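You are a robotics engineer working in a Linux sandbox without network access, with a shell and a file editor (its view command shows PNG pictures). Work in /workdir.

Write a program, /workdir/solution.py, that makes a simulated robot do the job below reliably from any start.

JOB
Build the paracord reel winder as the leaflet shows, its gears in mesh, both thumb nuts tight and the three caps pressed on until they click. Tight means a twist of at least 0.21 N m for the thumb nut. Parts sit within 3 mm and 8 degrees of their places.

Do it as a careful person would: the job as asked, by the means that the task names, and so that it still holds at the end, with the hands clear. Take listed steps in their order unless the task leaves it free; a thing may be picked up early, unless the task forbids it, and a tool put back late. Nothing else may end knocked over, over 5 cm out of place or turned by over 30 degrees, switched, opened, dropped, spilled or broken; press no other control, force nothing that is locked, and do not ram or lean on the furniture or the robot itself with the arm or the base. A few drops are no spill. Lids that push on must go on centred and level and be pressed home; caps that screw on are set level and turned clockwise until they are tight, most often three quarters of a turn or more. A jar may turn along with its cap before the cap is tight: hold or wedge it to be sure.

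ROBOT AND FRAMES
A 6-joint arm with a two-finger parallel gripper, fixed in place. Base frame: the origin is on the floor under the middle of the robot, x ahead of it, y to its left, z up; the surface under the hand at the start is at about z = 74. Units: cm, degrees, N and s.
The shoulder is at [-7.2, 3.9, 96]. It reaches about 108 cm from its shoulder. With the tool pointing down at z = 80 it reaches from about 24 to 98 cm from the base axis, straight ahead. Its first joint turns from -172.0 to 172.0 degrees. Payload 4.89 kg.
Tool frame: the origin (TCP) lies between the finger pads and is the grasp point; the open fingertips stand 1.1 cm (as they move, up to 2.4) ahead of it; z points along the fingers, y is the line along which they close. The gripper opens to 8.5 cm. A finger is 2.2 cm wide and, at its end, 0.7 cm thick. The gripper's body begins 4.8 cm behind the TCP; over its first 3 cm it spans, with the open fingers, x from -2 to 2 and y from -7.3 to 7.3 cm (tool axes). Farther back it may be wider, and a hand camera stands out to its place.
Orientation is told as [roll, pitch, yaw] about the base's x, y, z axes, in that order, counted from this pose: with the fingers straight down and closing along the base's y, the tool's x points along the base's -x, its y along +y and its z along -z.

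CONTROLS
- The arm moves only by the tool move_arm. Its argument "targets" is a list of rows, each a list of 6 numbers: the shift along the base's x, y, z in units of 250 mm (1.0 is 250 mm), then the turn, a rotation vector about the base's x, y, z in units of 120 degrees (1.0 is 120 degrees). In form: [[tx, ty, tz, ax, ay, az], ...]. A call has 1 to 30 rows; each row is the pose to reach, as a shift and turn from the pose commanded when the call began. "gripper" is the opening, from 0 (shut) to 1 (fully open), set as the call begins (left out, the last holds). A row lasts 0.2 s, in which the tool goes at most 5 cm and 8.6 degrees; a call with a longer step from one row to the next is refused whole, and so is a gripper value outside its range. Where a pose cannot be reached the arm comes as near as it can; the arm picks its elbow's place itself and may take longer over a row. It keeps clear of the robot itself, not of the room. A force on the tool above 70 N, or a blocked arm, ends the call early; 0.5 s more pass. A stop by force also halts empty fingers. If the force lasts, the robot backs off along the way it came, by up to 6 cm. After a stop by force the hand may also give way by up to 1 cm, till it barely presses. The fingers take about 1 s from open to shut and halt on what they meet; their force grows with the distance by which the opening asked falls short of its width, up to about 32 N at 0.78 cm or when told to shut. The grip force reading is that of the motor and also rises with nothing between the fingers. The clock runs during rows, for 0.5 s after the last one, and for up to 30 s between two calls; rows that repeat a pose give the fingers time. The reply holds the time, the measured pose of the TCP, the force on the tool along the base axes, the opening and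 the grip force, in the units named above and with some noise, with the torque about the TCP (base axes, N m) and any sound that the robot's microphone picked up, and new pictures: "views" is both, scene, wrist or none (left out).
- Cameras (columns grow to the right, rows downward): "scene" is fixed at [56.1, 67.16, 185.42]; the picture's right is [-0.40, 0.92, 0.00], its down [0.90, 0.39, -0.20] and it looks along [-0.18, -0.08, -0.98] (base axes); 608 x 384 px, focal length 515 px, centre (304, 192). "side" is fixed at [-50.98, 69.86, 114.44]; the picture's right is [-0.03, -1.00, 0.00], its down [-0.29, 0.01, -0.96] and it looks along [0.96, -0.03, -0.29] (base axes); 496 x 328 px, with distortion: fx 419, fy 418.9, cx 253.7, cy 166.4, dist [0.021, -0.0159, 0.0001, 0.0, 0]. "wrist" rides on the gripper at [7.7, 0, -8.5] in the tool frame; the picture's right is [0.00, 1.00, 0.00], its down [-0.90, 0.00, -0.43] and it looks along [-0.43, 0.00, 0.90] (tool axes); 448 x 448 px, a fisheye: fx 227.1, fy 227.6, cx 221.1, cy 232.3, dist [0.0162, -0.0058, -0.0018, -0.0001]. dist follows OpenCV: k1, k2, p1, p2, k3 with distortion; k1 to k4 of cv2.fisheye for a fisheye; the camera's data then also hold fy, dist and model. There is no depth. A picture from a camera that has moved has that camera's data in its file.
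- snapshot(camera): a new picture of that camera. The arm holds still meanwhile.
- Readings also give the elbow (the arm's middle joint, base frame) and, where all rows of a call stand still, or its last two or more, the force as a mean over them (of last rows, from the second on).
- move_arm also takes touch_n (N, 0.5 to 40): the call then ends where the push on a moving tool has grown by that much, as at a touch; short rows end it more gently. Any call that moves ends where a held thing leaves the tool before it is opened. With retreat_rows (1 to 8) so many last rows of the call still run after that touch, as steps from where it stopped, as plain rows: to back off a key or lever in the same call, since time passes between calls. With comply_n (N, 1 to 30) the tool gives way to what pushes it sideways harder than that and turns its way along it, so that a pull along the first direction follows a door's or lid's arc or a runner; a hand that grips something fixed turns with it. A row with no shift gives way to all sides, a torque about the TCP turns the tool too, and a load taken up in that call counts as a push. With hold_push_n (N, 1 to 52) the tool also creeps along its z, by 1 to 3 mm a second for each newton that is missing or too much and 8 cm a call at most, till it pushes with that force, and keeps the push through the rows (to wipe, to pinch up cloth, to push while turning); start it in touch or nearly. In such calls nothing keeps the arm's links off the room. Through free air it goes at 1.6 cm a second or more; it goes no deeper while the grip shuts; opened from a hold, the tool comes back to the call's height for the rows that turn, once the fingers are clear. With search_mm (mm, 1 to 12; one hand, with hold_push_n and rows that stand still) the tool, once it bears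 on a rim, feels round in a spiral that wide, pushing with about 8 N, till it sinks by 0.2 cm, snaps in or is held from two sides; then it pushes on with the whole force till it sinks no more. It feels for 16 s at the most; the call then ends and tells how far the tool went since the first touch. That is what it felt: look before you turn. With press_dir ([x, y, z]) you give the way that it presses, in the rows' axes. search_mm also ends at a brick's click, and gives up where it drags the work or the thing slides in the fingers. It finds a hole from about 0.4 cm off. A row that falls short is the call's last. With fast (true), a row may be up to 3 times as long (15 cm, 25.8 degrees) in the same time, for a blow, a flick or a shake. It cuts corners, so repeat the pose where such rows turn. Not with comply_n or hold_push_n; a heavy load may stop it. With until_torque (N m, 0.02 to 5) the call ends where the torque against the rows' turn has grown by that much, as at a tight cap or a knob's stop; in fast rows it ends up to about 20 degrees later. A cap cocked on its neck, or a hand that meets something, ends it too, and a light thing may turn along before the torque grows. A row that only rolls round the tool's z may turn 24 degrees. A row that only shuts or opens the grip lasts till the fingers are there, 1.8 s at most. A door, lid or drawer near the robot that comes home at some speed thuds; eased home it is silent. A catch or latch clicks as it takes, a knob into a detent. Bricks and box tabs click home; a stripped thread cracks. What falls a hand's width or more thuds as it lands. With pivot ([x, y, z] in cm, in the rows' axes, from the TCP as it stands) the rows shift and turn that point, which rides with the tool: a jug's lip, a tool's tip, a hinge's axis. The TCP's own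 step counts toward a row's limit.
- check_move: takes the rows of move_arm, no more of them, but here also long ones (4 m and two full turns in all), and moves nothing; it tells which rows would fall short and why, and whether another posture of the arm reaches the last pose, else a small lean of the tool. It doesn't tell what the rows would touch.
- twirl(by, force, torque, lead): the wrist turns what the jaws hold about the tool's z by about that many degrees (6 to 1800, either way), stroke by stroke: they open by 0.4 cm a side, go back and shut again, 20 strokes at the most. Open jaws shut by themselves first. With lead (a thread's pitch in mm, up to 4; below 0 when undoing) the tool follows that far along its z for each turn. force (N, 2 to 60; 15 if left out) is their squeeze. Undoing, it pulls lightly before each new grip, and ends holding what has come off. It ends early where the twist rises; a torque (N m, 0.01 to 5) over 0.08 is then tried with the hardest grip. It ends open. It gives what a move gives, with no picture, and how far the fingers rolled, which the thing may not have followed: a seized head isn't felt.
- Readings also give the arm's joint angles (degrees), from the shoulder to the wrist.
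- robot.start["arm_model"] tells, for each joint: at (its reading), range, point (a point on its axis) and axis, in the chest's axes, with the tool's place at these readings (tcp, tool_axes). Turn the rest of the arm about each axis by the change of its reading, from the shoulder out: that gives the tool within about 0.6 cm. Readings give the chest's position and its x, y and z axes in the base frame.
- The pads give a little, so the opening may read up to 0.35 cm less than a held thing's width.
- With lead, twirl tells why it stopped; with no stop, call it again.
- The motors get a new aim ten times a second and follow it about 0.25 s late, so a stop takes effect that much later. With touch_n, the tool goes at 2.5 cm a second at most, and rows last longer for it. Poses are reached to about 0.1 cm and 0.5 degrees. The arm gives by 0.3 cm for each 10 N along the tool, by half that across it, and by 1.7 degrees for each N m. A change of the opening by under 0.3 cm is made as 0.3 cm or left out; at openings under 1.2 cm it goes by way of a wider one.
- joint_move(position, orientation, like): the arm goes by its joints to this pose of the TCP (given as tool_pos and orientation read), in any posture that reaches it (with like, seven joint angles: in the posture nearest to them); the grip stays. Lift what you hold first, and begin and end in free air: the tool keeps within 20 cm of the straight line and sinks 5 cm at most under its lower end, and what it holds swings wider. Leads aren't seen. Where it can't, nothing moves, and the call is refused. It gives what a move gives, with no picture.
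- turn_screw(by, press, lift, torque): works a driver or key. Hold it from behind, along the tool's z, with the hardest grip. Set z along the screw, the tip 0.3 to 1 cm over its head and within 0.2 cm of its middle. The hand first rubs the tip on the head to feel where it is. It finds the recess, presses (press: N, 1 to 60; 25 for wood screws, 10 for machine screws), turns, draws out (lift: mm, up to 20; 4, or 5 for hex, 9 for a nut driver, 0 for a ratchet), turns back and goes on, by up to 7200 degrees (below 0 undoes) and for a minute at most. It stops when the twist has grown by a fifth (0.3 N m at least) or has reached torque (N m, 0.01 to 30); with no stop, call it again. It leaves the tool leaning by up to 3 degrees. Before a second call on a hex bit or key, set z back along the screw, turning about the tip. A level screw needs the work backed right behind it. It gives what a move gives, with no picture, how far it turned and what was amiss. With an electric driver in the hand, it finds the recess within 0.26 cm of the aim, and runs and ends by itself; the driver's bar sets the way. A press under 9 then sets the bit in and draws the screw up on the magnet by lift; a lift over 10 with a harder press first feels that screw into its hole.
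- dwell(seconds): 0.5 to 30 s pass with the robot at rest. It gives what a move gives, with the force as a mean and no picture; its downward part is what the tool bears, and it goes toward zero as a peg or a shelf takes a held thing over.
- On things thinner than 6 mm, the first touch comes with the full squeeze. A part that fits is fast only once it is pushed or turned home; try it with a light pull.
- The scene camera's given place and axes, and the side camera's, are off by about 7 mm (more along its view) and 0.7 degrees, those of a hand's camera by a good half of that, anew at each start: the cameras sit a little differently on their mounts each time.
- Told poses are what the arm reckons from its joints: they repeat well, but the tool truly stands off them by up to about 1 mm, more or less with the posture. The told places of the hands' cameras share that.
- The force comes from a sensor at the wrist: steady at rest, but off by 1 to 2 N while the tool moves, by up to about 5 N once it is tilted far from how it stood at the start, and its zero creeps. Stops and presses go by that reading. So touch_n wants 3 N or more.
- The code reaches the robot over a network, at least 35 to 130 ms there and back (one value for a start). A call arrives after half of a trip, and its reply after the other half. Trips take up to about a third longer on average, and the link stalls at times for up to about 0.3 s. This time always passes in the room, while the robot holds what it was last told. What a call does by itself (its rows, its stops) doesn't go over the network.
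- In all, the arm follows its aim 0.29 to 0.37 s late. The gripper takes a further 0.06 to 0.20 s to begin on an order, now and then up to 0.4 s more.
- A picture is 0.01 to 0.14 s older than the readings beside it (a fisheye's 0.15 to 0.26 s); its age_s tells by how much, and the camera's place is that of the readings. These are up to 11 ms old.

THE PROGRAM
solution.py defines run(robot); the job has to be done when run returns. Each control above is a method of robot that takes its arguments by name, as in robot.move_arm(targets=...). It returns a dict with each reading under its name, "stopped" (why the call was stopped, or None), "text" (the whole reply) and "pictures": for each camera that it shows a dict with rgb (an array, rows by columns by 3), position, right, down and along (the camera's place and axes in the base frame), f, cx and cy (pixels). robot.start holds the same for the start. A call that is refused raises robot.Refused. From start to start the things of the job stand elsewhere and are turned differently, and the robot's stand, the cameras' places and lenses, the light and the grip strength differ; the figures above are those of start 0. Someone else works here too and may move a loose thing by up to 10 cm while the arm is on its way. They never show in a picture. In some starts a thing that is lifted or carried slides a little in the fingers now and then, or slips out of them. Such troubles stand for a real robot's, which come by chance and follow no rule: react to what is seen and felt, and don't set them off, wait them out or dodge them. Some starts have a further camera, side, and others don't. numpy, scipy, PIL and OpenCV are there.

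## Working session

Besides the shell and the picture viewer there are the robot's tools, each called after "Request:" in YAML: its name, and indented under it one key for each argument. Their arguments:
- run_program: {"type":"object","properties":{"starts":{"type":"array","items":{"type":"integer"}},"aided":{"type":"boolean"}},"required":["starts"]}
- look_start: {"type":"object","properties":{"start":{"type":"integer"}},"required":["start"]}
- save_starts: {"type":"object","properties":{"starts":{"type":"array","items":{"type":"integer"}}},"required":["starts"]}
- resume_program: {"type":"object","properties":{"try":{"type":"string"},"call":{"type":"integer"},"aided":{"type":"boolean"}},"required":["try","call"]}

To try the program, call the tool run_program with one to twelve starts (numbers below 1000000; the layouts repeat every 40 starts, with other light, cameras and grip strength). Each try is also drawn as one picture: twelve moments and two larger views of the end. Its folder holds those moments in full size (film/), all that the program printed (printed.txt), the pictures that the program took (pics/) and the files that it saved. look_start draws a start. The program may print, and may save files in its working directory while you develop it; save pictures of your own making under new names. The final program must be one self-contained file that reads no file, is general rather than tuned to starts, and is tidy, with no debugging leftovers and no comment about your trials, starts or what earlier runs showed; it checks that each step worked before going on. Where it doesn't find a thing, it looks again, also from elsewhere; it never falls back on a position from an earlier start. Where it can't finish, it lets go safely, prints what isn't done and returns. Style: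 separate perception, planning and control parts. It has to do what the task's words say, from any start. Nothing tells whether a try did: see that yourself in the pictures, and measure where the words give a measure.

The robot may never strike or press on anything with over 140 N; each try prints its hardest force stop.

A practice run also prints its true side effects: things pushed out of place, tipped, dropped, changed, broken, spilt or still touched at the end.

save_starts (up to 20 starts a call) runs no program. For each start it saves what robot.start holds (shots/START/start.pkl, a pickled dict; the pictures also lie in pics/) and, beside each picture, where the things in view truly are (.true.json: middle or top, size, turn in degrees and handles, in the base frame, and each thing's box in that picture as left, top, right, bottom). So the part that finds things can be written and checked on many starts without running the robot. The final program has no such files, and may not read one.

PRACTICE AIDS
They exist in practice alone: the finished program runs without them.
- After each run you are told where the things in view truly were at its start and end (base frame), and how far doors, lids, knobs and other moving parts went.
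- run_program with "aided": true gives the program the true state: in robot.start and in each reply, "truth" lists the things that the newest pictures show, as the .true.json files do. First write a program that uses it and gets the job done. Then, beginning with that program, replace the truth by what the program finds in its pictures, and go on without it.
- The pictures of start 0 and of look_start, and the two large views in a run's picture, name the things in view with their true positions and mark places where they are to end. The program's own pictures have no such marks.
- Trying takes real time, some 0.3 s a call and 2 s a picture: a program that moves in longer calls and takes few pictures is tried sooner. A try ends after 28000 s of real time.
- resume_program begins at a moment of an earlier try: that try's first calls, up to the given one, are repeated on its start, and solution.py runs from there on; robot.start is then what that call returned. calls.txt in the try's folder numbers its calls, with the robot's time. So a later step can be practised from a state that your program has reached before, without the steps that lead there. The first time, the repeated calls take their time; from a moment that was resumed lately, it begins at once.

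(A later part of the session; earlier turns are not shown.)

```bash
cd /workdir && cat src/60_control.py src/70_job.py
```

```text
# ----------------------------------------------------------------------------------------------
# Control: moving the arm
# ----------------------------------------------------------------------------------------------

STROKE = 90.0        # the turn of one stroke on a nut
ARM_GIVE = 0.03      # how far the arm gives along the tool for each newton


class Trouble(Exception):
    """Something did not go as planned."""


def steps_between(start, goal, stride, swing=8.0):
    """Poses from start (left out) to goal, at most `stride` cm and `swing` degrees apart."""
    shift, turn = goal[:3, 3] - start[:3, 3], rotation_vector(goal[:3, :3] @ start[:3, :3].T)
    count = max(1, math.ceil(np.linalg.norm(shift) / stride), math.ceil(np.linalg.norm(turn) / swing))
    return [turned(shifted(start, shift * share), turn * share) for share in np.arange(1, count + 1) / count]


def rolls(tool, angle, swing):
    """Poses that roll the tool about its own axis, clockwise as seen from behind, at most `swing` degrees apart."""
    count = max(1, math.ceil(abs(angle) / swing))
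    return [turned(tool, angle * share * tool[:3, 2]) for share in np.arange(1, count + 1) / count]


class Arm:
    """The robot's arm, moved by poses of the tool, with its latest readings."""

    def __init__(self, robot):
        self.robot = robot
        self.mount = np.zeros(6)
        self.heard = ""
        self.free_push = 0.0
        self.load_width = 0.0    # the opening round what the fingers are meant to hold
        self._read(robot.start)
        self.aim = self.tool

    def _read(self, reply):
        self.reply = reply
        self.tool = pose(reply["tool_pos"], Rotation.from_euler("xyz", reply["orientation"], degrees=True).as_matrix() @ TOOL_DOWN)
        self.opening = min(max(reply["grip_width"], 0.0), FULL_OPENING)
        self.push = reply.get("mean force", reply["force"])[2] - self.free_push
        self.stopped = reply["stopped"] or ""
        self.heard += f" {reply.get('heard', '')}"

    def _call(self, poses, views="none", **options):
        """One call through these poses.  Rows count from the aim, which the readings keep in check."""
        rows = [np.r_[(tool[:3, 3] - self.aim[:3, 3]) / 25.0, rotation_vector(tool[:3, :3] @ self.aim[:3, :3].T) / 120.0].tolist()
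                for tool in poses]
        try:
            self._read(self.robot.move_arm(targets=rows, views=views, **options))
        except self.robot.Refused as refusal:
            raise Trouble(f"a move was refused: {refusal}") from refusal
        shift = self.tool[:3, 3] - poses[-1][:3, 3]
        turn = rotation_vector(self.tool[:3, :3] @ poses[-1][:3, :3].T)
        yielded = self.stopped or "hold_push_n" in options
        if yielded or np.linalg.norm(shift[:2]) > 0.3 or np.linalg.norm(turn) > 1.5:
            self.aim = shifted(self.tool, -ARM_GIVE * max(0.0, self.push - 2.0) * UP)
        elif abs(self.push) < 2.5:
            self.aim = turned(shifted(poses[-1], 0.3 * shift), 0.3 * turn)
        else:
            self.aim = poses[-1]
        if not yielded and np.linalg.norm(shift) > 2.0:
            self.stopped = "it fell short"
        if self.load_width and (self.opening < self.load_width - 0.6 or "left the tool" in self.stopped):
            raise Trouble("the part has slipped")

    def follow(self, route, stride=4.5, settle=1, views="none", **options):
        """Goes through these poses; tells whether it got to the end without a stop."""
        poses = [self.aim]
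        for tool in route:
            if not np.allclose(tool, poses[-1], atol=0.01):
                poses += steps_between(poses[-1], tool, stride)
        poses = poses[1:] + poses[-1:] * max(settle, len(poses) == 1)
        while poses:
            poses, count = steps_between(self.aim, poses[0], 4.8, 8.3) + poses[1:], 1
            while count < min(len(poses), 30) and np.trace(poses[count][:3, :3] @ self.aim[:3, :3].T) > -0.9:
                count += 1
            batch, poses = poses[:count], poses[count:]
            self._call(batch, "none" if poses else views, **options)
            if self.stopped:
                return False
        return True

    def tare(self):
        """Takes the present force reading as that of a hand in free air."""
        self.free_push += self.push
        self.push = 0.0

    def rise(self, height, stride=1.0, **options):
        return self.follow([shifted(self.aim, height * UP)], stride, **options)

    def sink(self, depth, force, stride=0.2):
        """Goes slowly down; tells whether it got there without a push of this force."""
        return self.follow([shifted(self.aim, -depth * UP)], stride, 2, touch_n=force)

    def ease_off(self):
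        """Takes away the push on what is under the hand."""
        if self.push > 3.0:
            self.rise(ARM_GIVE * self.push)

    def bear_down(self, force, poses, **options):
        """Pushes straight down with this force through these poses."""
        self._call(poses, hold_push_n=float(np.clip(force + self.free_push, 1.0, 52.0)), press_dir=[0, 0, -1], **options)

    def give_way(self):
        """Pushes down and lets a chamfer lead the held part in."""
        self.bear_down(8.0, [self.aim] * 8, comply_n=1.5)

    def feel_round(self):
        """Feels in a spiral for the hole."""
        self.bear_down(8.0, [self.aim] * 10, search_mm=3.0)

    def wiggle(self, about, angle):
        """Turns to and fro about the upright through a point, with a light push."""
        shares = np.sin(np.linspace(0.0, 2 * math.pi, 29))
        self.bear_down(5.0, [turned(self.aim, (0, 0, angle * share), about) for share in shares])

    def stroke(self, end, opening, torque, swing):
        """Turns back open, then clockwise to the end pose with the fingers shut; tells whether the twist rose to `torque`."""
        ahead = wrap(yaw_of(self.aim) - yaw_of(end))
        centring = steps_between(self.aim, turned(end, ahead * UP), 1.0)
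        back = rolls(centring[-1], ahead - STROKE, 23.0)
        self._call([self.aim, *centring, *back, back[-1]], gripper=opening / FULL_OPENING)
        self._call([self.aim, *rolls(self.aim, STROKE, swing)], gripper=0.0, until_torque=torque)
        return "torque" in self.stopped

    def rub_round(self, force, angle, torque):
        """Turns clockwise while pushing down; tells whether the twist rose to `torque`."""
        self.bear_down(force, [self.aim] * 10)
        self.bear_down(force, rolls(self.aim, angle, 3.0), until_torque=torque)
        return "torque" in self.stopped

    def grip(self, opening, views="none"):
        self.load_width = 0.0
        self._call([self.aim] * 2, views, gripper=min(1.0, opening / FULL_OPENING))

    def view(self):
        """The hand camera's picture from the latest call, or a new one."""
        if "wrist" not in self.reply["pictures"]:
            self._call([self.aim], "wrist")
        return View(self.reply["pictures"]["wrist"], self.tool, self.opening, self.mount)

    def scene_view(self):
        return View(self.robot.snapshot(camera="scene")["pictures"]["scene"])
# ----------------------------------------------------------------------------------------------
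# The job
# ----------------------------------------------------------------------------------------------

MOST_ROUNDS = 20     # for one step


class Builder:
    """Takes the leaflet's steps one by one."""

    def __init__(self, robot):
        self.arm = Arm(robot)
        self.lookout = Lookout(self.arm)
        self.scene = self.lookout.scene
        self.hand = Hand(self.arm, self.scene)
        self.base_moved = False
        self.done = []

    def get_ready(self):
        """Finds everything, and feels for the base's height, on which all else rests."""
        scene = self.scene
        close = self.lookout.survey()
        proud = self.hand.press(carry(scene.base, (*BASE_TOUCH, BASE_TOP)), 6.0)
        scene.raise_all(proud)
        self.lookout.calibrate(close)

    def aim_at(self, part, grasp):
        """Looks at the part from over its grasp and corrects both; tells whether the grasp still holds good."""
        self.hand.go(shifted(grasp.tool, HEADROOM * UP), grasp.opening, "wrist")
        view = self.arm.view()
        if not self.lookout.review(view):
            return False
        seen, _ = fit_part(part, [view], self.scene, self.scene.screens(part), 0.3)
        if seen is None:
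            return True
        moved = gap(seen.position, part.position)
        grasp.tool, part.frame = seen.frame @ inverse(part.frame) @ grasp.tool, seen.frame
        return moved < 0.4

    def advance(self, step):
        """Moves one part for this step: to its seat if it can, else to a better place on the table."""
        move = plan_move(self.scene, step)
        if move is None:
            raise Impasse(f"the hand cannot get at the {step.kind.name}")
        if self.aim_at(move.part, move.grasp):
            self.hand.take(move.part, move.grasp)
            if move.to_seat:
                self.install(step, move.release)
            else:
                self.hand.set_down(move.release)

    def install(self, step, release):
        """Sets the held part on its seat and sees that it stays there; the caps and the guide are felt for later."""
        arm, hand, scene = self.arm, self.hand, self.scene
        goal = hand.hover(step, release.frame)
        if goal is None:
            self.base_moved = True
            raise Trouble("the base is not where it was")
        arm.heard = ""
        hand.lower(step, goal)
        if step.kind is CAP and "snap" not in arm.heard:
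            arm.sink(0.8, 16.0, 0.1)
        hand.let_go(release.opening, "wrist")
        if step.kind in (CAP, GUIDE) or is_seated(step, arm.view(), scene):
            scene.lost.pop()
            scene.built[step] = step.seat

    def secure(self, step):
        """Does what a part needs once it is on its seat."""
        if step.kind is PLATE:
            self.hand.seat_plate(step)
        elif step.kind is NUT:
            self.hand.screw_down(step)
        elif step.kind is CAP and "snap" not in self.arm.heard:
            self.hand.press_cap(step)
        elif step.kind is GUIDE:
            self.hand.seat_guide(step)

    def find_lost(self, step):
        """Looks for each part that is not known to be in its place; that of this step may turn out to be on its seat."""
        scene = self.scene
        while scene.lost:
            part = self.lookout.search(scene.lost[0], step)
            lost = scene.lost.pop(0)
            if part is None:
                scene.missing.append(lost)
            elif step.holds(part.kind, inverse(scene.base) @ part.frame):
                scene.built[step] = step.seat
            else:
                scene.loose.append(part)

    def regain(self, step):
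        """Empties the hand and brings the scene up to date; a missing part is looked for again once it is needed."""
        scene = self.scene
        if self.hand.part:
            self.hand.get_free()
        if self.base_moved:
            self.lookout.relocate_base()
            self.base_moved = False
        for _ in range(2):
            self.find_lost(step)
            if step in scene.built or any(part.kind is step.kind for part in scene.loose):
                return
            scene.lost, scene.missing = scene.missing, []
        raise Impasse(f"a {step.kind.name} is not to be found")

    def complete(self, step):
        scene, reason = self.scene, f"the {step.kind.name} does not get to its place"
        for _ in range(MOST_ROUNDS):
            try:
                self.regain(step)
                if step not in scene.built:
                    self.advance(step)
                if step in scene.built:
                    self.secure(step)
                    self.done.append(step)
                    return
            except Trouble as trouble:
                reason = str(trouble)
                if scene.built.pop(step, None) is not None:
                    self.arm.rise(HEADROOM)
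                    scene.lost.append(Part(step.kind, scene.base @ step.seat))
        raise Impasse(reason)

    def withdraw(self):
        """Sets down whatever is in the hand and takes the hand clear of the work."""
        with contextlib.suppress(Trouble, Impasse):
            if self.hand.part:
                self.hand.get_free()
        with contextlib.suppress(Trouble):
            if self.hand.part:
                self.arm.sink(self.arm.tool[2, 3] - self.scene.table.z, 5.0, 0.4)
                self.hand.let_go(self.hand.grasp.width + 1.0)
            if self.scene.base is not None:
                self.lookout.look_at(self.scene.base[:3, 3], 36.0, 24.0)


def run(robot):
    builder = None
    try:
        builder = Builder(robot)
        builder.get_ready()
        for step in STEPS:
            builder.complete(step)
    except (Trouble, Impasse) as reason:
        left = [step.kind.name for step in STEPS if builder is None or step not in builder.done]
        print(f"Stopped because {reason}. Not fitted: {', '.join(left)}.")
    if builder:
        builder.withdraw()
```

```bash
cd /workdir && cat src/65_handling.py
```

```text
# ----------------------------------------------------------------------------------------------
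# Control: looking about
# ----------------------------------------------------------------------------------------------

CARRY_HEIGHT, SEARCH_HEIGHT = 5.5, 10.5
SURVEY_SPOTS = ((33, -16), (33, 10), (11, -3), (11, -18), (-11, -18), (-11, -3), (-33, 10), (-33, -16))
BASE_LOOKS = ((-7, 0, 20), (0, 45, 0), (7, 90, 25), (7, 180, 20), (0, 135, 0), (-7, 90, -5))    # x, yaw, lean
CLOSE_LOOKS = ((0, 0), (0, 30), (120, 25), (-120, 25))                                          # yaw, lean


class Impasse(Exception):
    """The job cannot go on."""


def travel(arm, scene, goal, opening=None, load=(), views="none", lowest=CARRY_HEIGHT):
    """Moves the hand over everything to this pose, and to this opening on the way."""
    openings = arm.opening, arm.opening if opening is None else opening
    route, options = plan_route(Relief(scene), arm.aim, goal, openings, load, lowest), {}
    if route is None:
        raise Trouble("there is no way for the arm")
    if opening is not None:
        arm.follow(route[:2])
        route, options = route[2:], {"gripper": min(1.0, opening / FULL_OPENING)}
    if not arm.follow(route, settle=2, views=views, **options):
        scene.blocked.append(goal)
        raise Trouble(f"the arm was stopped: {arm.stopped}")
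    arm.tare()


def insist(name, find, *looks):
    """Takes one look after another until `find` makes something of the views; returns that with them."""
    views = []
    for look in looks:
        views += look()
        found = find(views) if views else None
        if found is not None:
            return found, views
    raise Impasse(f"the {name} is not to be found")


class Lookout:
    """Takes the empty hand's camera about and keeps the scene up to date."""

    def __init__(self, arm):
        self.arm = arm
        table, _ = insist("table", lambda views: find_table(views, views[0].on_level(views[0].centre, TABLE_HEIGHT)),
                          lambda: [View(arm.reply["pictures"]["scene"])], lambda: [arm.scene_view(), arm.view()])
        self.scene = Scene(table)

    def look_at(self, target, distance, lowest=14.0, **wishes):
        """A view of this point from above, or none if the arm cannot get there."""
        arm, scene = self.arm, self.scene
        screens = scene.screens()[:1] if scene.leaflet is not None else ()
        look = plan_look(Relief(scene), arm.aim, target, distance, lowest, screens, **wishes)
        if look is None:
            return []
        travel(arm, scene, look, FULL_OPENING, views="wrist", lowest=SEARCH_HEIGHT)
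        return [arm.view()]

    def look_over(self, spots=SURVEY_SPOTS, distance=27.0, **wishes):
        return [view for x, y in spots for view in self.look_at(carry(self.scene.table.frame, (x, y, 0)), distance, **wishes)]

    def look_round(self, target):
        """Close views of a point from above and from three sides."""
        yaw = yaw_of(self.arm.aim)
        return [view for turn, lean in CLOSE_LOOKS for view in self.look_at(target, 22.0, yaw=yaw + turn, lean=lean)]

    def look_along_base(self):
        scene = self.scene
        along = yaw_of(scene.table.frame) + wrap(yaw_of(scene.base) - yaw_of(scene.table.frame), 180)
        return [view for x, yaw, lean in BASE_LOOKS
                for view in self.look_at(carry(scene.base, (x, 0, BASE_TOP)), 22.0, 15.0, yaw=along + yaw, lean=lean)]

    def survey(self):
        """Finds the leaflet, the base and the parts; returns the close views of the base."""
        scene, high = self.scene, functools.partial(self.look_over, distance=48.0, lowest=35.0)
        leaflet, far = insist("leaflet", lambda views: find_leaflet(views, scene.table),
                              lambda: high(((-12, 0), (12, 0)), lean=20), lambda: high(((25, 5), (0, 5), (-25, 5)), lean=10))
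        scene.leaflet = refine_leaflet(leaflet, far)
        scene.base, views = insist("base", lambda views: find_base(far + views, scene), self.look_over, lambda: self.look_over(lean=20))
        close = self.look_along_base()
        views += close
        self.calibrate(close, far + views)
        scene.table = refine_table(scene.table, far + views)
        scene.leaflet = refine_leaflet(scene.leaflet, far + views)
        scene.loose = find_parts([step.kind for step in STEPS], views, scene, scene.table.frame[:3, 3], scene.table.radius)
        for kind in SEARCH_ORDER:
            missing = sum(step.kind is kind for step in STEPS) - sum(part.kind is kind for part in scene.loose)
            scene.lost += [Part(kind, scene.table.frame, True) for _ in range(missing)]
        return close

    def calibrate(self, close, others=()):
        """Learns the hand camera's mount and the base's pose from close views of the base."""
        mount, base, support = fit_mount(close, self.scene.base)
        if support < LEAST_SUPPORT:
            raise Trouble("the base is not seen clearly")
        self.arm.mount, self.scene.base = mount, base
        for view in others:
            view.remount(mount)

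    def relocate_base(self):
        """Finds the base again after it has been moved."""
        scene, before = self.scene, self.scene.base
        base, _ = insist("base", lambda views: find_base(views, scene),
                         lambda: [view for x in (-8, 8) for view in self.look_at(carry(before, (x, 0, 0)), 36.0, 22.0)], self.look_over)
        scene.base = upright(*base[:3, 3], yaw_of(before) + wrap(yaw_of(base) - yaw_of(before), 180))
        scene.base, support = fit_base(self.look_along_base(), scene)
        if support < LEAST_SUPPORT:
            raise Trouble("the base is not seen clearly")

    def review(self, view):
        """Notes as lost what this view shows to have been moved; tells whether all was in its place."""
        moved = [part for part in self.scene.loose if has_moved(part, view, self.scene)]
        self.scene.lose(moved)
        return not moved

    def search(self, lost, step):
        """Finds a part again: round where it last was, on the pin of this step, or else anywhere on the table; or None."""
        scene, views, tried = self.scene, [], []
        near = scene.table.nearest(lost.middle)
        pin = carry(scene.base, (step.x, 0, step.z))
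        on_pin = find_on_pin(step, self.look_round(pin), scene) if lost.kind is step.kind and gap(near, pin) < 3.0 else (0.0, None)
        for aside in ((0, 0, 0), (9, -4, 0), (-9, -4, 0)):
            views += self.look_at(scene.table.nearest(near + scene.table.frame[:3, :3] @ aside), 26.0)
            score, part = max(self.recognise(lost, views, near, 15.0, tried), on_pin, key=lambda find: find[0])
            if score > SURE_EVIDENCE:
                return part
        for lean in (0, 20):
            views = self.look_over(lean=lean)
            for _ in range(2):
                score, part = self.recognise(lost, views, scene.table.frame[:3, 3], scene.table.radius, tried)
                if score > SURE_EVIDENCE:
                    return part
        return None

    def recognise(self, lost, views, centre, reach, tried):
        """The evidence for the likeliest sighting of a lost part, away from the places tried, and the part as seen."""
        scene, kind = self.scene, lost.kind
        for part in find_parts([kind], views, scene, centre, reach + kind.radius) if lost.stocked and views else ():
            return math.inf, part
        places = landing_places(scene, centre, reach)
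        for place in tried:
            places = places[np.linalg.norm((places - place)[:, :2], axis=1) > 1.5]
        _, guess = find_fallen(kind, places, views, scene)
        if guess is None:
            return 0.0, None
        tried.append(guess.middle)
        close = self.look_round(guess.middle)
        score, part = find_fallen(kind, landing_places(scene, guess.middle, 2.0), close, scene)
        return max((score, part), find_propped(part, close, scene), key=lambda find: find[0]) if part else (0.0, None)


# ----------------------------------------------------------------------------------------------
# Control: handling the parts
# ----------------------------------------------------------------------------------------------

SEATED_TWIST, FIRM_TWIST = 0.15, 0.3     # N m; a nut counts as tight from 0.21 on
MOST_STROKES = 36


class Hand:
    """Takes parts, sets them in their places, and presses or screws them home."""

    def __init__(self, arm, scene):
        self.arm, self.scene = arm, scene
        self.part = None     # the part in the fingers
        self.grasp = None    # how it was taken
        self.held = None     # its pose in the tool frame

    @property
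    def frame(self):
        """The held part's pose."""
        return self.arm.tool @ self.held

    def go(self, goal, opening=None, views="none"):
        shape = self.part and self.part.kind.shape
        load = [carry(self.held, points) for points in (shape.edges[::3, :3], *shape.solids())] if self.part else ()
        travel(self.arm, self.scene, goal, opening, load, views)

    def bring(self, frame, views="none"):
        """Carries the held part to this pose."""
        self.go(frame @ inverse(self.held), views=views)

    def take(self, part, grasp):
        """Comes down round a part, closes on it and lifts it a little."""
        arm, kind = self.arm, part.kind
        arm.follow([shifted(grasp.tool, (HEADROOM - 1.0) * UP)])
        arm.follow([grasp.tool], 0.5, 2, touch_n=10.0)
        if arm.tool[2, 3] - grasp.tool[2, 3] > 0.25:
            self.give_up(part, grasp, f"the fingers did not get down round the {kind.name}")
        arm.ease_off()
        arm.grip(0.0, "wrist")
        if not -0.45 < arm.opening - grasp.width < 0.3:
            arm.grip(grasp.opening)
            self.give_up(part, grasp, f"the fingers did not close on the {kind.name}")
        self.scene.take_up(part)
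        self.part, self.grasp, self.held = Part(kind, part.frame), grasp, inverse(arm.tool) @ part.frame
        arm.load_width = arm.opening
        self.check_hold(arm.view())
        arm.rise(2.0, 0.7)

    def give_up(self, part, grasp, reason):
        """Backs off from a grasp that has failed; the part has to be looked at anew."""
        self.scene.blocked.append(grasp.tool)
        self.scene.lose([part])
        self.arm.rise(HEADROOM)
        raise Trouble(reason)

    def check_hold(self, view):
        """Learns from a view how the part sits in the fingers; tells whether it is still about as it was taken."""
        held = fit_held(self.part.kind, self.held, view)
        if held is not None:
            self.held = held
        return held is not None

    def let_go(self, opening, views="none"):
        """Opens and rises; the part counts as lost until it has been seen again."""
        self.arm.ease_off()
        self.scene.lost.append(self.part.at(self.frame))
        self.part = None
        self.arm.grip(opening)
        self.arm.rise(HEADROOM, 1.5, settle=2, views=views)

    def set_down(self, release):
        """Sets the held part on the table."""
        self.bring(shifted(release.frame, 3.0 * UP))
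        self.arm.sink(3.05, 5.0, 0.3)
        self.let_go(release.opening)

    def get_free(self):
        """Empties the hand after a mishap: what is still in it is set down on the table."""
        arm, width = self.arm, self.grasp.width
        arm.grip(0.0)
        arm.ease_off()
        holding = arm.opening > min(1.0, width - 0.3)
        if not holding or not arm.rise(HEADROOM, 0.5, touch_n=8.0):
            self.let_go(width + 1.0)
            return
        arm.load_width = arm.opening
        release = plan_setting_down(self.scene, self.part, self.grasp, self.held)
        if release is None:
            raise Impasse(f"there is no room to set the {self.part.kind.name} down")
        self.set_down(release)

    def hover(self, step, goal):
        """Brings the part over its seat; returns its goal there as the hand camera sees it, or None if the base has moved."""
        scene, kind, on_base = self.scene, step.kind, inverse(self.scene.base) @ goal
        over = shifted(on_base, (step.entry + 1.5 - on_base[2, 3]) * UP)
        for tool in plan_sightings(scene, scene.base @ over @ inverse(self.held), self.arm.opening, kind is PLATE):
            self.go(tool, views="wrist")
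            view = self.arm.view()
            if not self.check_hold(view):
                raise Trouble(f"the {kind.name} has slid in the fingers")
            base = refit_base(view, scene, [(kind.shape, view.tool @ self.held)])
            if base is not None:
                scene.base = base
                self.bring(base @ over)
                return base @ on_base
        return None

    def lower(self, step, goal):
        """Lowers the part from over its seat and works it in where it is held up."""
        arm, kind, floor = self.arm, step.kind, self.scene.base[2, 3]
        home = goal[2, 3] + step.leeway
        arm.follow([shifted(goal, (floor + step.entry + 0.3 - goal[2, 3]) * UP) @ inverse(self.held)], 0.6, 2)
        searches = [arm.give_way, arm.feel_round] * 2
        wiggles = [lambda angle=angle: arm.wiggle(self.frame[:3, 3], angle) for angle in kind.wiggles]
        while True:
            arm.sink(self.frame[2, 3] - home + 0.45, 10.0)
            if self.frame[2, 3] < home:
                return
            entered = self.frame[2, 3] < floor + step.entry - 0.6
            remedies = wiggles if wiggles and (entered or kind is GUIDE and len(searches) < 3) else searches
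            if not remedies:
                self.scene.blocked.append(arm.aim)
                raise Trouble(f"the {kind.name} does not go into its place")
            remedies.pop(0)()

    def touch(self, point, force, swing=0):
        """Comes down on a point with the shut fingertips; returns how far above it they stopped."""
        tool = plan_press(self.scene, point, swing)
        if tool is None:
            raise Trouble("there is no room to press")
        self.go(shifted(tool, 1.6 * UP), 0.0)
        self.arm.sink(2.3 + ARM_GIVE * force, force, 0.15)
        return self.arm.tool[2, 3] - tool[2, 3]

    def press(self, point, force):
        """Presses on a point and rises again; returns how far above it the fingertips stopped."""
        proud = self.touch(point, force)
        self.arm.rise(2.5)
        return proud

    def seat_plate(self, step):
        top = step.z + PLATE.height
        if max(self.press(carry(self.scene.base, (x, 0, top)), 15.0) for x in PLATE_PRESSES) > 0.2:
            raise Trouble("the bridge plate does not lie flat")

    def seat_guide(self, step):
        if abs(self.press(carry(self.scene.base @ step.seat, GUIDE.height * UP), 8.0)) > 0.25:
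            raise Trouble("the cord guide does not stand in its slot")

    def screw_down(self, step):
        """Turns a nut down its stud and tightens it; where the fingers slip, the fingertips press and turn it."""
        arm, grip = self.arm, plan_twirl(self.scene, step)
        if grip is None:
            raise Trouble("there is no room to turn the thumb nut")
        seat, opening = self.scene.base @ step.seat, NUT.width + 0.9
        self.go(shifted(seat @ grip, 2.5 * UP), opening)
        if not arm.sink(2.5, 10.0, 0.4):
            raise Trouble("the fingers met something beside the thumb nut")
        for _ in range(MOST_STROKES):
            if arm.stroke(seat @ grip, opening, SEATED_TWIST, 23.0) or arm.opening < NUT.width - 0.5:
                break
        tight = arm.opening > NUT.width - 0.5 and arm.stroke(seat @ grip, opening, FIRM_TWIST, 4.0)
        arm.grip(opening)
        arm.rise(3.0)
        proud = self.touch(carry(seat, NUT.height * UP), 8.0, 0 if tight else 60)
        tight = abs(proud) < 0.13 and (tight or arm.rub_round(47.0, 60.0, FIRM_TWIST))
        arm.rise(3.5)
        if not tight:
            raise Trouble("the thumb nut is not down and tight")

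    def press_cap(self, step):
        """Presses a cap that has not yet clicked."""
        top = carry(self.scene.base @ step.seat, CAP.height * UP)
        for force in (32.0, 45.0):
            proud = self.press(top, force)
            if "snap" in self.arm.heard or abs(proud) < 0.1:
                return
            if proud < 0:
                break
        raise Trouble("the cap does not click on")
```

```bash
cd /workdir && cat src/35_parts.py
```

```text
# ----------------------------------------------------------------------------------------------
# Perception: the base and the parts
# ----------------------------------------------------------------------------------------------

# Yellowness, saturation and brightness, each in units of how much the wood varies in it.
COLOUR_AXES = np.array([(-14.5, 8.2, 0.0), (3.3, 5.8, 0.0), (0.0, 0.0, 2.9)])
FAINT_LIKENESS, LEAST_LIKENESS, SURE_LIKENESS = 0.26, 0.35, 0.45
SURE_EVIDENCE, LEAST_SUPPORT = 28.0, 0.45
ON_PIN_DOUBT, PROPPED_DOUBT = 0.55, 1.6      # the freer a pose is, the more evidence it needs
PROP_HEIGHTS = (0.7, 1.4, 2.2)
SEARCH_ORDER = (PLATE, LARGE_GEAR, SMALL_GEAR, MIDDLE_GEAR, REEL, CRANK, GUIDE, NUT, CAP, PILLAR, BUSH)


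class Scene:
    """What is known of the work place."""

    def __init__(self, table):
        self.table, self.leaflet, self.base = table, None, None
        self.loose = []      # parts on the table
        self.built = {}      # step: its part's pose on the base
        self.lost = []       # parts that have to be found again, as they were last known
        self.missing = []    # lost parts that a search has not found
        self.stands = []     # (shape, pose) of what a part has lain on
        self.blocked = []    # poses of the tool at which it has been held up

    def lose(self, parts):
        self.loose = [part for part in self.loose if part not in parts]
        self.lost += parts

    def take_up(self, part):
        self.loose.remove(part)
        if part.stocked and part.kind.stand:
            self.stands.append((part.kind.stand, part.frame))

    def raise_all(self, height):
        """Corrects the height of the table and of all that is on it."""
        self.table.frame, self.leaflet, self.base = (shifted(frame, height * UP) for frame in (self.table.frame, self.leaflet, self.base))
        for part in self.loose:
            part.frame = shifted(part.frame, height * UP)

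    def assembly(self, without=None):
        """The base and what is on it, as (shape, pose) pairs."""
        base = [] if self.base is None or without is BASE else [(BASE.shape, self.base)]
        return base + [(step.kind.shape, self.base @ frame) for step, frame in self.built.items() if step is not without]

    def things(self, without=None):
        loose = [(part.shape, part.frame) for part in self.loose if part is not without]
        return self.assembly(without) + loose + self.stands

    def screens(self, without=None):
        """All that may hide something."""
        return [(leaflet_shape(), leaflet_sheet(self.leaflet))] + self.things(without)

    def bare(self, points):
        """Which points lie over the table, but not over the leaflet or the base."""
        x, y, _ = np.moveaxis(carry(inverse(self.leaflet), points), -1, 0)
        free = (self.table.inset(points) > -0.5) & ((np.abs(x) > LEAFLET_WIDTH / 2 + 0.3) | (y < -0.3))
        x, y, _ = np.moveaxis(carry(inverse(self.base), points), -1, 0)
        return free & ((np.abs(x) > BASE_LENGTH / 2) | (np.abs(y) > BASE_WIDTH / 2))

    def wood(self, view):
        """The colour of the table in this view."""
        if view.wood is None:
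            points = self.table.cells(2.0, 2.0).reshape(-1, 3)
            points = points[self.bare(points) & view.shows(points, self.screens())]
            nearest = points[np.argsort(np.linalg.norm(points - view.eye, axis=1))[:400]]
            view.wood = np.median(sample(view.colour, view.project(nearest)), 0) if len(nearest) else np.zeros(3)
        return view.wood


def square_cells(centre, reach, step):
    return grid(*(np.arange(-reach, reach, step) + c for c in centre[:2]), centre[2])


def find_base(views, scene):
    """The base: a grey rectangle on the wood, with its white label on the -y side."""
    table = scene.table
    points = square_cells(table.frame[:3, 3] + BASE_TOP * UP, table.radius, 0.5)
    redness = mean_seen(colours_at(views, points, scene.screens()[:1]))[..., 0].astype(np.float32)
    redness[table.inset(points) < 0] = np.nan
    score, frame = best_rectangle(-redness, points[0, 0], 0.5, np.array([BASE_LENGTH, BASE_WIDTH]) / 2, 0.8)
    if score < 0.1:
        return None
    label = grid(np.arange(LABEL[0], LABEL[1], 0.25), np.arange(LABEL[2] + 0.3, LABEL[3], 0.25), BASE_TOP).reshape(-1, 3)
    frames = [shifted(turned(frame, (0, 0, turn)), -BASE_TOP * UP) for turn in (0, 180)]
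    return max(frames, key=lambda option: np.nan_to_num(mean_seen(colours_at(views, carry(option, label))[..., 2].ravel())))


def fit_mount(views, base):
    """How the hand camera sits on its mount, and the base's exact pose, from views of the base."""
    def place(values, view):
        view.remount(values[3:])
        return slide(base, values)

    values, support = align(BASE.shape, views, place, (1, 1, 3) + (0.5,) * 6, reaches=(9, 7, 5, 4, 3, 2, 1.5, 1.5))
    return values[3:], slide(base, values), support


def fit_base(views, scene):
    """The base's exact pose from close views of it, and the share of its edges found."""
    values, support = align(BASE.shape, views, lambda values, _: slide(scene.base, values), (1, 1, 3),
                            (9, 7, 5, 4, 3, 2, 1.5), scene.screens(BASE))
    return slide(scene.base, values), support


def tint_match(contrast, tints):
    """About 1 where a contrast has one of these tints, about 0 where it has none or another one."""
    contrast, tints = contrast @ COLOUR_AXES.T, tints @ COLOUR_AXES.T
    strengths = np.linalg.norm(tints, axis=1)
    amount = np.maximum(contrast @ tints.T, 0.0) / strengths ** 2
    purity = amount * strengths / (np.linalg.norm(contrast, axis=-1, keepdims=True) + 1e-6)
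    return (np.tanh(2.0 * amount) * purity ** 2).max(-1)


def tint_map(views, scene, points):
    """The points' colours against the wood's, from the views that look most nearly down on them."""
    total, weights = np.zeros(points.shape), np.full(points.shape[:-1] + (1,), 1e-12)
    bare = scene.bare(points)
    for view in views:
        way = view.eye - points
        distance = np.linalg.norm(way, axis=-1)
        seen = bare & (way[..., 2] > 0.5 * distance)
        seen[seen] = view.shows(points[seen], scene.screens()[:1] + scene.assembly())
        if seen.any():
            weight = (way[seen, 2:] / distance[seen, None]) ** 6 / distance[seen, None] ** 2
            total[seen] += weight * (sample(view.colour, view.project(points[seen])) - scene.wood(view))
            weights[seen] += weight
    return (total / weights).astype(np.float32)


def ring_mean(image, inner, outer, step):
    ticks = np.arange(-math.ceil(outer / step), math.ceil(outer / step) + 1) * step
    radius = np.hypot(*np.meshgrid(ticks, ticks))
    kernel = np.clip(np.minimum(radius - inner, outer - radius) / step + 0.5, 0.0, 1.0)
    return cv2.filter2D(image, -1, kernel / kernel.sum())


def covers(part, points, margin):
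    """Which points lie over or under a loose part."""
    return part.shape.lies_over(part.frame, points - 10.0 * UP, margin)


def likely_places(kind, tints, points, known):
    """Poses at which a level map of tints may show this kind of part, the most likely first."""
    step, (inner, outer, z) = points[0, 1, 0] - points[0, 0, 0], kind.face
    if kind.oblong:
        yellowness = np.clip(tints @ COLOUR_AXES[0] / (COLOUR_AXES[0] @ kind.tints[0]), -0.5, 1.0).astype(np.float32)
        for part in known:
            yellowness[covers(part, points, 0.6)] = 0.0
        _, frame = best_rectangle(0.25 * yellowness[::2, ::2], points[0, 0], 2 * step, np.array(kind.oblong), 0.5)
        return [] if frame is None else [shifted(frame, -z * UP)]
    rim = 1.53 if kind is CRANK else kind.radius
    contrast = ring_mean(tints, inner, outer, step) - ring_mean(tints, rim + 0.1, rim + 0.7, step)
    merit = (tint_match(contrast, kind.tints) * np.linalg.norm(contrast @ COLOUR_AXES.T, axis=-1) ** 0.5).astype(np.float32)
    peaks = (merit > 0.1) & (merit == cv2.dilate(merit, np.ones((7, 7))))
    spots = points[peaks][np.argsort(-merit[peaks])]
    for part in known:
        spots = spots[~covers(part, spots, 0.6 * rim)]
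    return [pose(spot - z * UP) for spot in spots[:24]]


def face_points(part):
    """Points at which a view from above shows the part's colour."""
    if part.fallen or part.kind is GUIDE and not part.stocked:
        body = part.kind.shape.solids()[0]
        return carry(part.frame, 0.7 * body + 0.3 * body.mean(0))
    inner, outer, z = part.kind.face
    return carry(part.frame, [radius * heading(yaw) + z * UP for radius in np.linspace(inner, outer, 3) for yaw in range(0, 360, 30)])


def best_views(part, views, screens, count=3):
    """The nearest views that show most of this part."""
    face = face_points(part)
    clear = [view for view in views if view.shows(face, screens).mean() > 0.55]
    return sorted(clear, key=lambda view: np.linalg.norm(view.eye - face[0]) + gap(view.eye, face[0]))[:count]


def edge_scores(shape, frame, views, screens, shifts=np.zeros((1, 3))):
    """How clearly the views show the shape's edges after each of these small shifts, from 0 to 1."""
    found, possible = np.zeros(len(shifts)), 1e-9
    for view in views:
        edges = edges_in_view(shape, frame, view, screens)
        if len(edges):
            pixels = view.project(carry(frame, edges[:, :3]) + shifts[:, None])
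            found += view.edge_strength(pixels, outline(edges, frame, view)[1]) @ edges[:, 6]
            possible += edges[:, 6].sum()
    return found / possible


def colour_match(part, views, scene):
    tints = np.array([np.median(sample(view.colour, view.project(face_points(part))), 0) - scene.wood(view) for view in views])
    return tint_match(tints, part.kind.tints).max()


def likeness(part, views, scene, screens):
    """How much the views look like this part, by edges and colour, from 0 to 1."""
    return edge_scores(part.shape, part.frame, views, screens)[0] * math.sqrt(colour_match(part, views, scene))


def sharp_edges(shape, frame, view, screens=()):
    """The length (px) of the edges in the view that this pose fits sharply; it can be compared between poses."""
    edges = edges_in_view(shape, frame, view, screens)
    if not len(edges):
        return 0.0
    pixels, normals = outline(edges, frame, view)
    offset, clearness = view.nearest_edges(pixels, normals, 1.5)
    overlap = np.exp(-((pixels[:, None] - pixels) ** 2).sum(-1) / 1.5 ** 2).sum(1)
    return ((clearness * np.exp(-(offset / 0.7) ** 2) - 0.12) / overlap).sum()


def evidence(part, views, scene, screens):
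    """How much speaks for this part in this pose, by edges and colour; a long part has to show more edges."""
    views = best_views(part, views, screens, 4)
    if not views:
        return 0.0
    edges = sum(sharp_edges(part.shape, part.frame, view, screens) for view in views)
    return edges * math.sqrt(colour_match(part, views, scene)) / max(1.0, part.kind.height / 3.5)


def best_shift(part, views, screens, reach, turns=(0.0,)):
    """The part moved a little, in one of these turns, to where it fits the edges best."""
    ticks = np.arange(-reach, reach + 0.01, 0.1)
    shifts, best = grid(ticks, ticks).reshape(-1, 3), (-1.0, part.frame)
    for turn in turns:
        option = turned(part.frame, (0, 0, turn), part.middle)
        scores = edge_scores(part.shape, option, views, screens, shifts)
        if scores.max() > best[0]:
            best = scores.max(), shifted(option, shifts[scores.argmax()])
    return part.at(best[1])


def has_heading(part):
    """Whether the part looks different when it is turned about the upright."""
    return bool(part.kind.period) or 30 < tilt_of(part.frame) < 170


def fit_part(part, views, scene, screens, reach=0.5, turns=(0.0,), look_alikes=(0.0,)):
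    """The part where the views show it near this pose, and its likeness there; None if they do not show the place."""
    views = best_views(part, views, screens)
    if not views:
        return None, 0.0
    screens = [screen for screen in screens if gap(screen[1][:3, 3], part.position) < 30]
    if reach > 1.5:
        part, reach = best_shift(part, views, screens, reach), 0.5
    part = best_shift(part, views, screens, reach, turns)
    values, _ = align(part.shape, views, lambda values, _: slide(part.frame, values, part.middle),
                      (0.3, 0.3, 3.0 if has_heading(part) else 1e-3), screens=screens)
    part = best_shift(part.at(slide(part.frame, values, part.middle)), views, screens, 0.0, look_alikes)
    return part, likeness(part, views, scene, screens)


def find_parts(kinds, views, scene, centre, reach):
    """Parts of these kinds (one for each entry) that lie ready round this point and are not yet known."""
    maps, found = {}, []
    for kind in sorted(set(kinds), key=SEARCH_ORDER.index):
        level, wanted, fits = round(kind.rest + kind.face[2], 1), kinds.count(kind), []
        known, screens = scene.loose + found, scene.screens() + [(part.shape, part.frame) for part in found]
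        if level not in maps:
            points = square_cells((*centre[:2], scene.table.z + level), reach, 0.2)
            maps[level] = tint_map(views, scene, points), points
        for frame in likely_places(kind, *maps[level], known):
            part, score = fit_part(Part(kind, frame, True), views, scene, screens,
                                   {REEL: 2.4, PLATE: 1.2}.get(kind, 0.5), kind.turns, kind.look_alikes)
            if score > LEAST_LIKENESS and not any(covers(other, part.position[None], 0.5)[0] for other in known):
                if all(gap(part.position, other.position) > 1.0 for _, other in fits):
                    fits.append((score, part))
            if sum(score > SURE_LIKENESS for score, _ in fits) >= wanted:
                break
        found += [part for _, part in sorted(fits, key=lambda fit: -fit[0])[:wanted]]
    return found


def rough_scores(shape, frame, places, views, screens):
    """How well the shape's outline from above, moved from the origin to each place, fits the blurred views."""
    edges = shape.visible(1e3 * frame[2, :3])
    edges = edges[::1 + len(edges) // 60]
    found, seen = np.zeros(len(places)), np.full(len(places), 1e-9)
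    for view in views:
        near = np.linalg.norm(places[:, :2] - view.eye[:2], axis=1) < 0.8 * (view.eye[2] - places[:, 2])
        near[near] = view.shows(places[near] + 0.7 * UP, screens)
        if near.any():
            normals = outline(edges, shifted(frame, places[near].mean(0)), view)[1]
            pixels = view.project((carry(frame, edges[:, :3]) + places[near, None]).astype(np.float32))
            found[near] += view.edge_strength(pixels, normals, 1.3) @ edges[:, 6] / edges[:, 6].sum()
            seen[near] += 1
    return found / seen


def known_edges(view, scene):
    """The points at which this view shows edges of what is known, the base's label among them."""
    label = grid(np.arange(LABEL[0], LABEL[1], 0.3), np.arange(LABEL[2], LABEL[3], 0.3), BASE_TOP).reshape(-1, 3)
    seen = [carry(frame, edges_in_view(shape, frame, view)[:, :3]) for shape, frame in scene.screens()]
    return np.vstack([carry(scene.base, label), *seen])


def find_fallen(kind, places, views, scene):
    """The best evidence of a part of this kind that rests in any way at one of these places, and that part."""
    screens, found = scene.screens(), [(0.0, None)]
    views = [view.ignoring(known_edges(view, scene)) for view in views]
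    for tilt, rest in kind.rests():
        step = min(15, round(30 / max(kind.radius, kind.height / 2)))
        yaws = range(0, 360, step) if 0 < tilt < 180 else range(0, min(kind.period, 360) or 1, step)
        scores = np.array([rough_scores(kind.shape, upright(0, 0, 0, yaw) @ rest, places, views, screens) for yaw in yaws])
        for _ in range(5):
            turn, index = np.unravel_index(scores.argmax(), scores.shape)
            near = np.linalg.norm(places - places[index], axis=1) < 1.5
            scores[np.ix_(np.abs(wrap(np.array(yaws) - yaws[turn])) < 90, near)] = 0.0
            part = Part(kind, upright(*places[index], yaws[turn]) @ rest)
            part, _ = fit_part(part, views, scene, screens, 0.3, (-step / 3, 0, step / 3) if len(yaws) > 1 else (0,),
                               (0,) if tilt else kind.look_alikes)
            if part:
                found.append((evidence(part, views, scene, screens), part))
    return max(found, key=lambda option: option[0])


def find_propped(part, views, scene):
    """The best evidence that a part rests near this pose, but on top of something or with one side on it, and that part."""
    screens, shape, found = scene.screens(), part.kind.shape, []
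    views = [view.ignoring(known_edges(view, scene)) for view in views]
    corners = np.vstack(shape.solids())
    floor = carry(part.frame, corners)[:, 2].min()
    starts = [shifted(part.frame, prop * UP) for prop in PROP_HEIGHTS]
    for turn, prop in itertools.product(range(0, 360, 45), PROP_HEIGHTS):
        axis = heading(yaw_of(part.frame) + turn)
        span = 0.8 * np.ptp(carry(part.frame, corners) @ np.cross(UP, axis))
        frame = turned(part.frame, math.degrees(math.atan2(prop, span)) * axis, part.middle)
        starts.append(shifted(frame, (floor - carry(frame, corners)[:, 2].min()) * UP))

    def fitted(start):
        def place(values, _=None):
            return shifted(turned(start.frame, values[3:], start.middle), values[:3])

        return part.at(place(align(shape, views, place, (0.3, 0.3, 0.3, 5, 5, 5), (5, 3, 2, 1.5), screens)[0]))

    for start in starts:
        option = fitted(best_shift(part.at(start), views, screens, 0.8))
        found.append((evidence(option, views, scene, screens) / PROPPED_DOUBT, option))
    return max(found, key=lambda option: option[0])


def find_on_pin(step, views, scene):
    """The best evidence that a step's part has come down on its pin or slot, at any height, and that part."""
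    kind, screens, found = step.kind, scene.screens(), [(0.0, None)]
    turns, look_alikes = ((0,), (0,)) if kind.oblong else (kind.turns, kind.look_alikes)
    for height in np.arange(0.0, step.entry - step.z, 0.25):
        part = Part(kind, scene.base @ shifted(step.seat, height * UP))
        part, score = fit_part(part, views, scene, screens, 0.1, turns, look_alikes)
        if score > LEAST_LIKENESS:
            found.append((evidence(part, views, scene, screens) / ON_PIN_DOUBT, part))
    return max(found, key=lambda option: option[0])


def is_seated(step, view, scene):
    """Whether a view shows a step's part on its seat, or a nut on top of its stud."""
    part = Part(step.kind, scene.base @ shifted(step.seat, NUT_TRAVEL * UP * (step.kind is NUT)))
    return fit_part(part, [view], scene, scene.screens(), 0.1, (-6, 0, 6) if step.kind.period else (0,))[1] > FAINT_LIKENESS


def has_moved(part, view, scene):
    """Whether a near view shows that a loose part is no longer where it was."""
    way = view.eye - part.position
    if way[2] < gap(view.eye, part.position) or way[2] > 35:
        return False
    fitted, score = fit_part(part, [view], scene, scene.screens(part), 0.3)
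    return fitted is not None and score < FAINT_LIKENESS


def assembly_edges(view, scene, screens):
    """The edges in this view of the base and of the parts that cannot turn out of place on it, in the base's frame."""
    shape = Shape()
    fixed = [(step, step.kind, seat) for step, seat in scene.built.items() if step.kind is PLATE or not step.kind.period]
    for item, kind, seat in [(BASE, BASE, pose())] + fixed:
        edges = edges_in_view(kind.shape, scene.base @ seat, view, scene.screens(item) + screens)
        shape.add(carry(seat, edges[:, :3]), edges[:, 3:6] @ seat[:3, :3].T, edges[:, 6] * (1.0 if kind is BASE else 0.4))
    return shape


def refit_base(view, scene, screens=()):
    """The base's pose as this view shows it; None if it is not within a few millimetres of where it was."""
    shape = assembly_edges(view, scene, list(screens))

    def fitted(start):
        values, support = align(shape, [view], lambda values, _: slide(start, values), (0.3, 0.3, 0.7), (5, 3, 2, 1.5))
        return sharp_edges(shape, slide(start, values), view), support, slide(start, values)

    score, support, here = fitted(scene.base)
    shifts = grid(*2 * [np.arange(-2.0, 2.01, 0.1)]).reshape(-1, 3)
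    rival, _, there = fitted(shifted(scene.base, shifts[edge_scores(shape, scene.base, [view], (), shifts).argmax()]))
    return here if support > LEAST_SUPPORT and (rival < 1.08 * score or gap(here[:3, 3], there[:3, 3]) < 0.2) else None


def fit_held(kind, held, view):
    """A held part's pose in the tool frame, taking its height for granted; None if it has slid or tipped."""
    frame, ahead = view.tool @ held, heading(yaw_of(view.tool))
    pads = carry(view.tool, (finger_reach(view.opening) - 0.7) * UP)
    spins = kind.period and kind is not GUIDE

    def fitted(shift=(0.0, 0.0, 0.0), spin=0.0, tip=0.0):
        def place(values, _=None):
            return turned(slide(shifted(frame, shift), values[:3] + spin * UP), (tip + values[3]) * view.tool[:3, 1], pads)

        values, _ = align(kind.shape, [view], place, (0.15, 0.1, 3.0 if spins else 1e-3, 5.0 if tip else 1e-3), (4, 2.5, 1.5))
        return sharp_edges(kind.shape, place(values), view) - 0.15 * abs(spin), place(values)

    score, best = max((fitted(spin=spin) for spin in ((0, -6, 6, -12, 12) if spins else (0,))), key=lambda fit: fit[0])
    shifts = [*np.outer((-1.0, -0.7, -0.4, 0.4, 0.7, 1.0), ahead), *np.outer((-0.5, -1.0, -1.6), UP)]
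    slid = [rival - 4.5 for rival, there in map(fitted, shifts) if np.linalg.norm(there[:3, 3] - best[:3, 3]) > 0.25]
    tipped = [rival - 10.0 for rival, there in (fitted(tip=tip) for tip in (-22, -11, 11, 22)) if tilt_of(inverse(best) @ there) > 9]
    return inverse(view.tool) @ best if max(slid + tipped) < 1.2 * score else None
```

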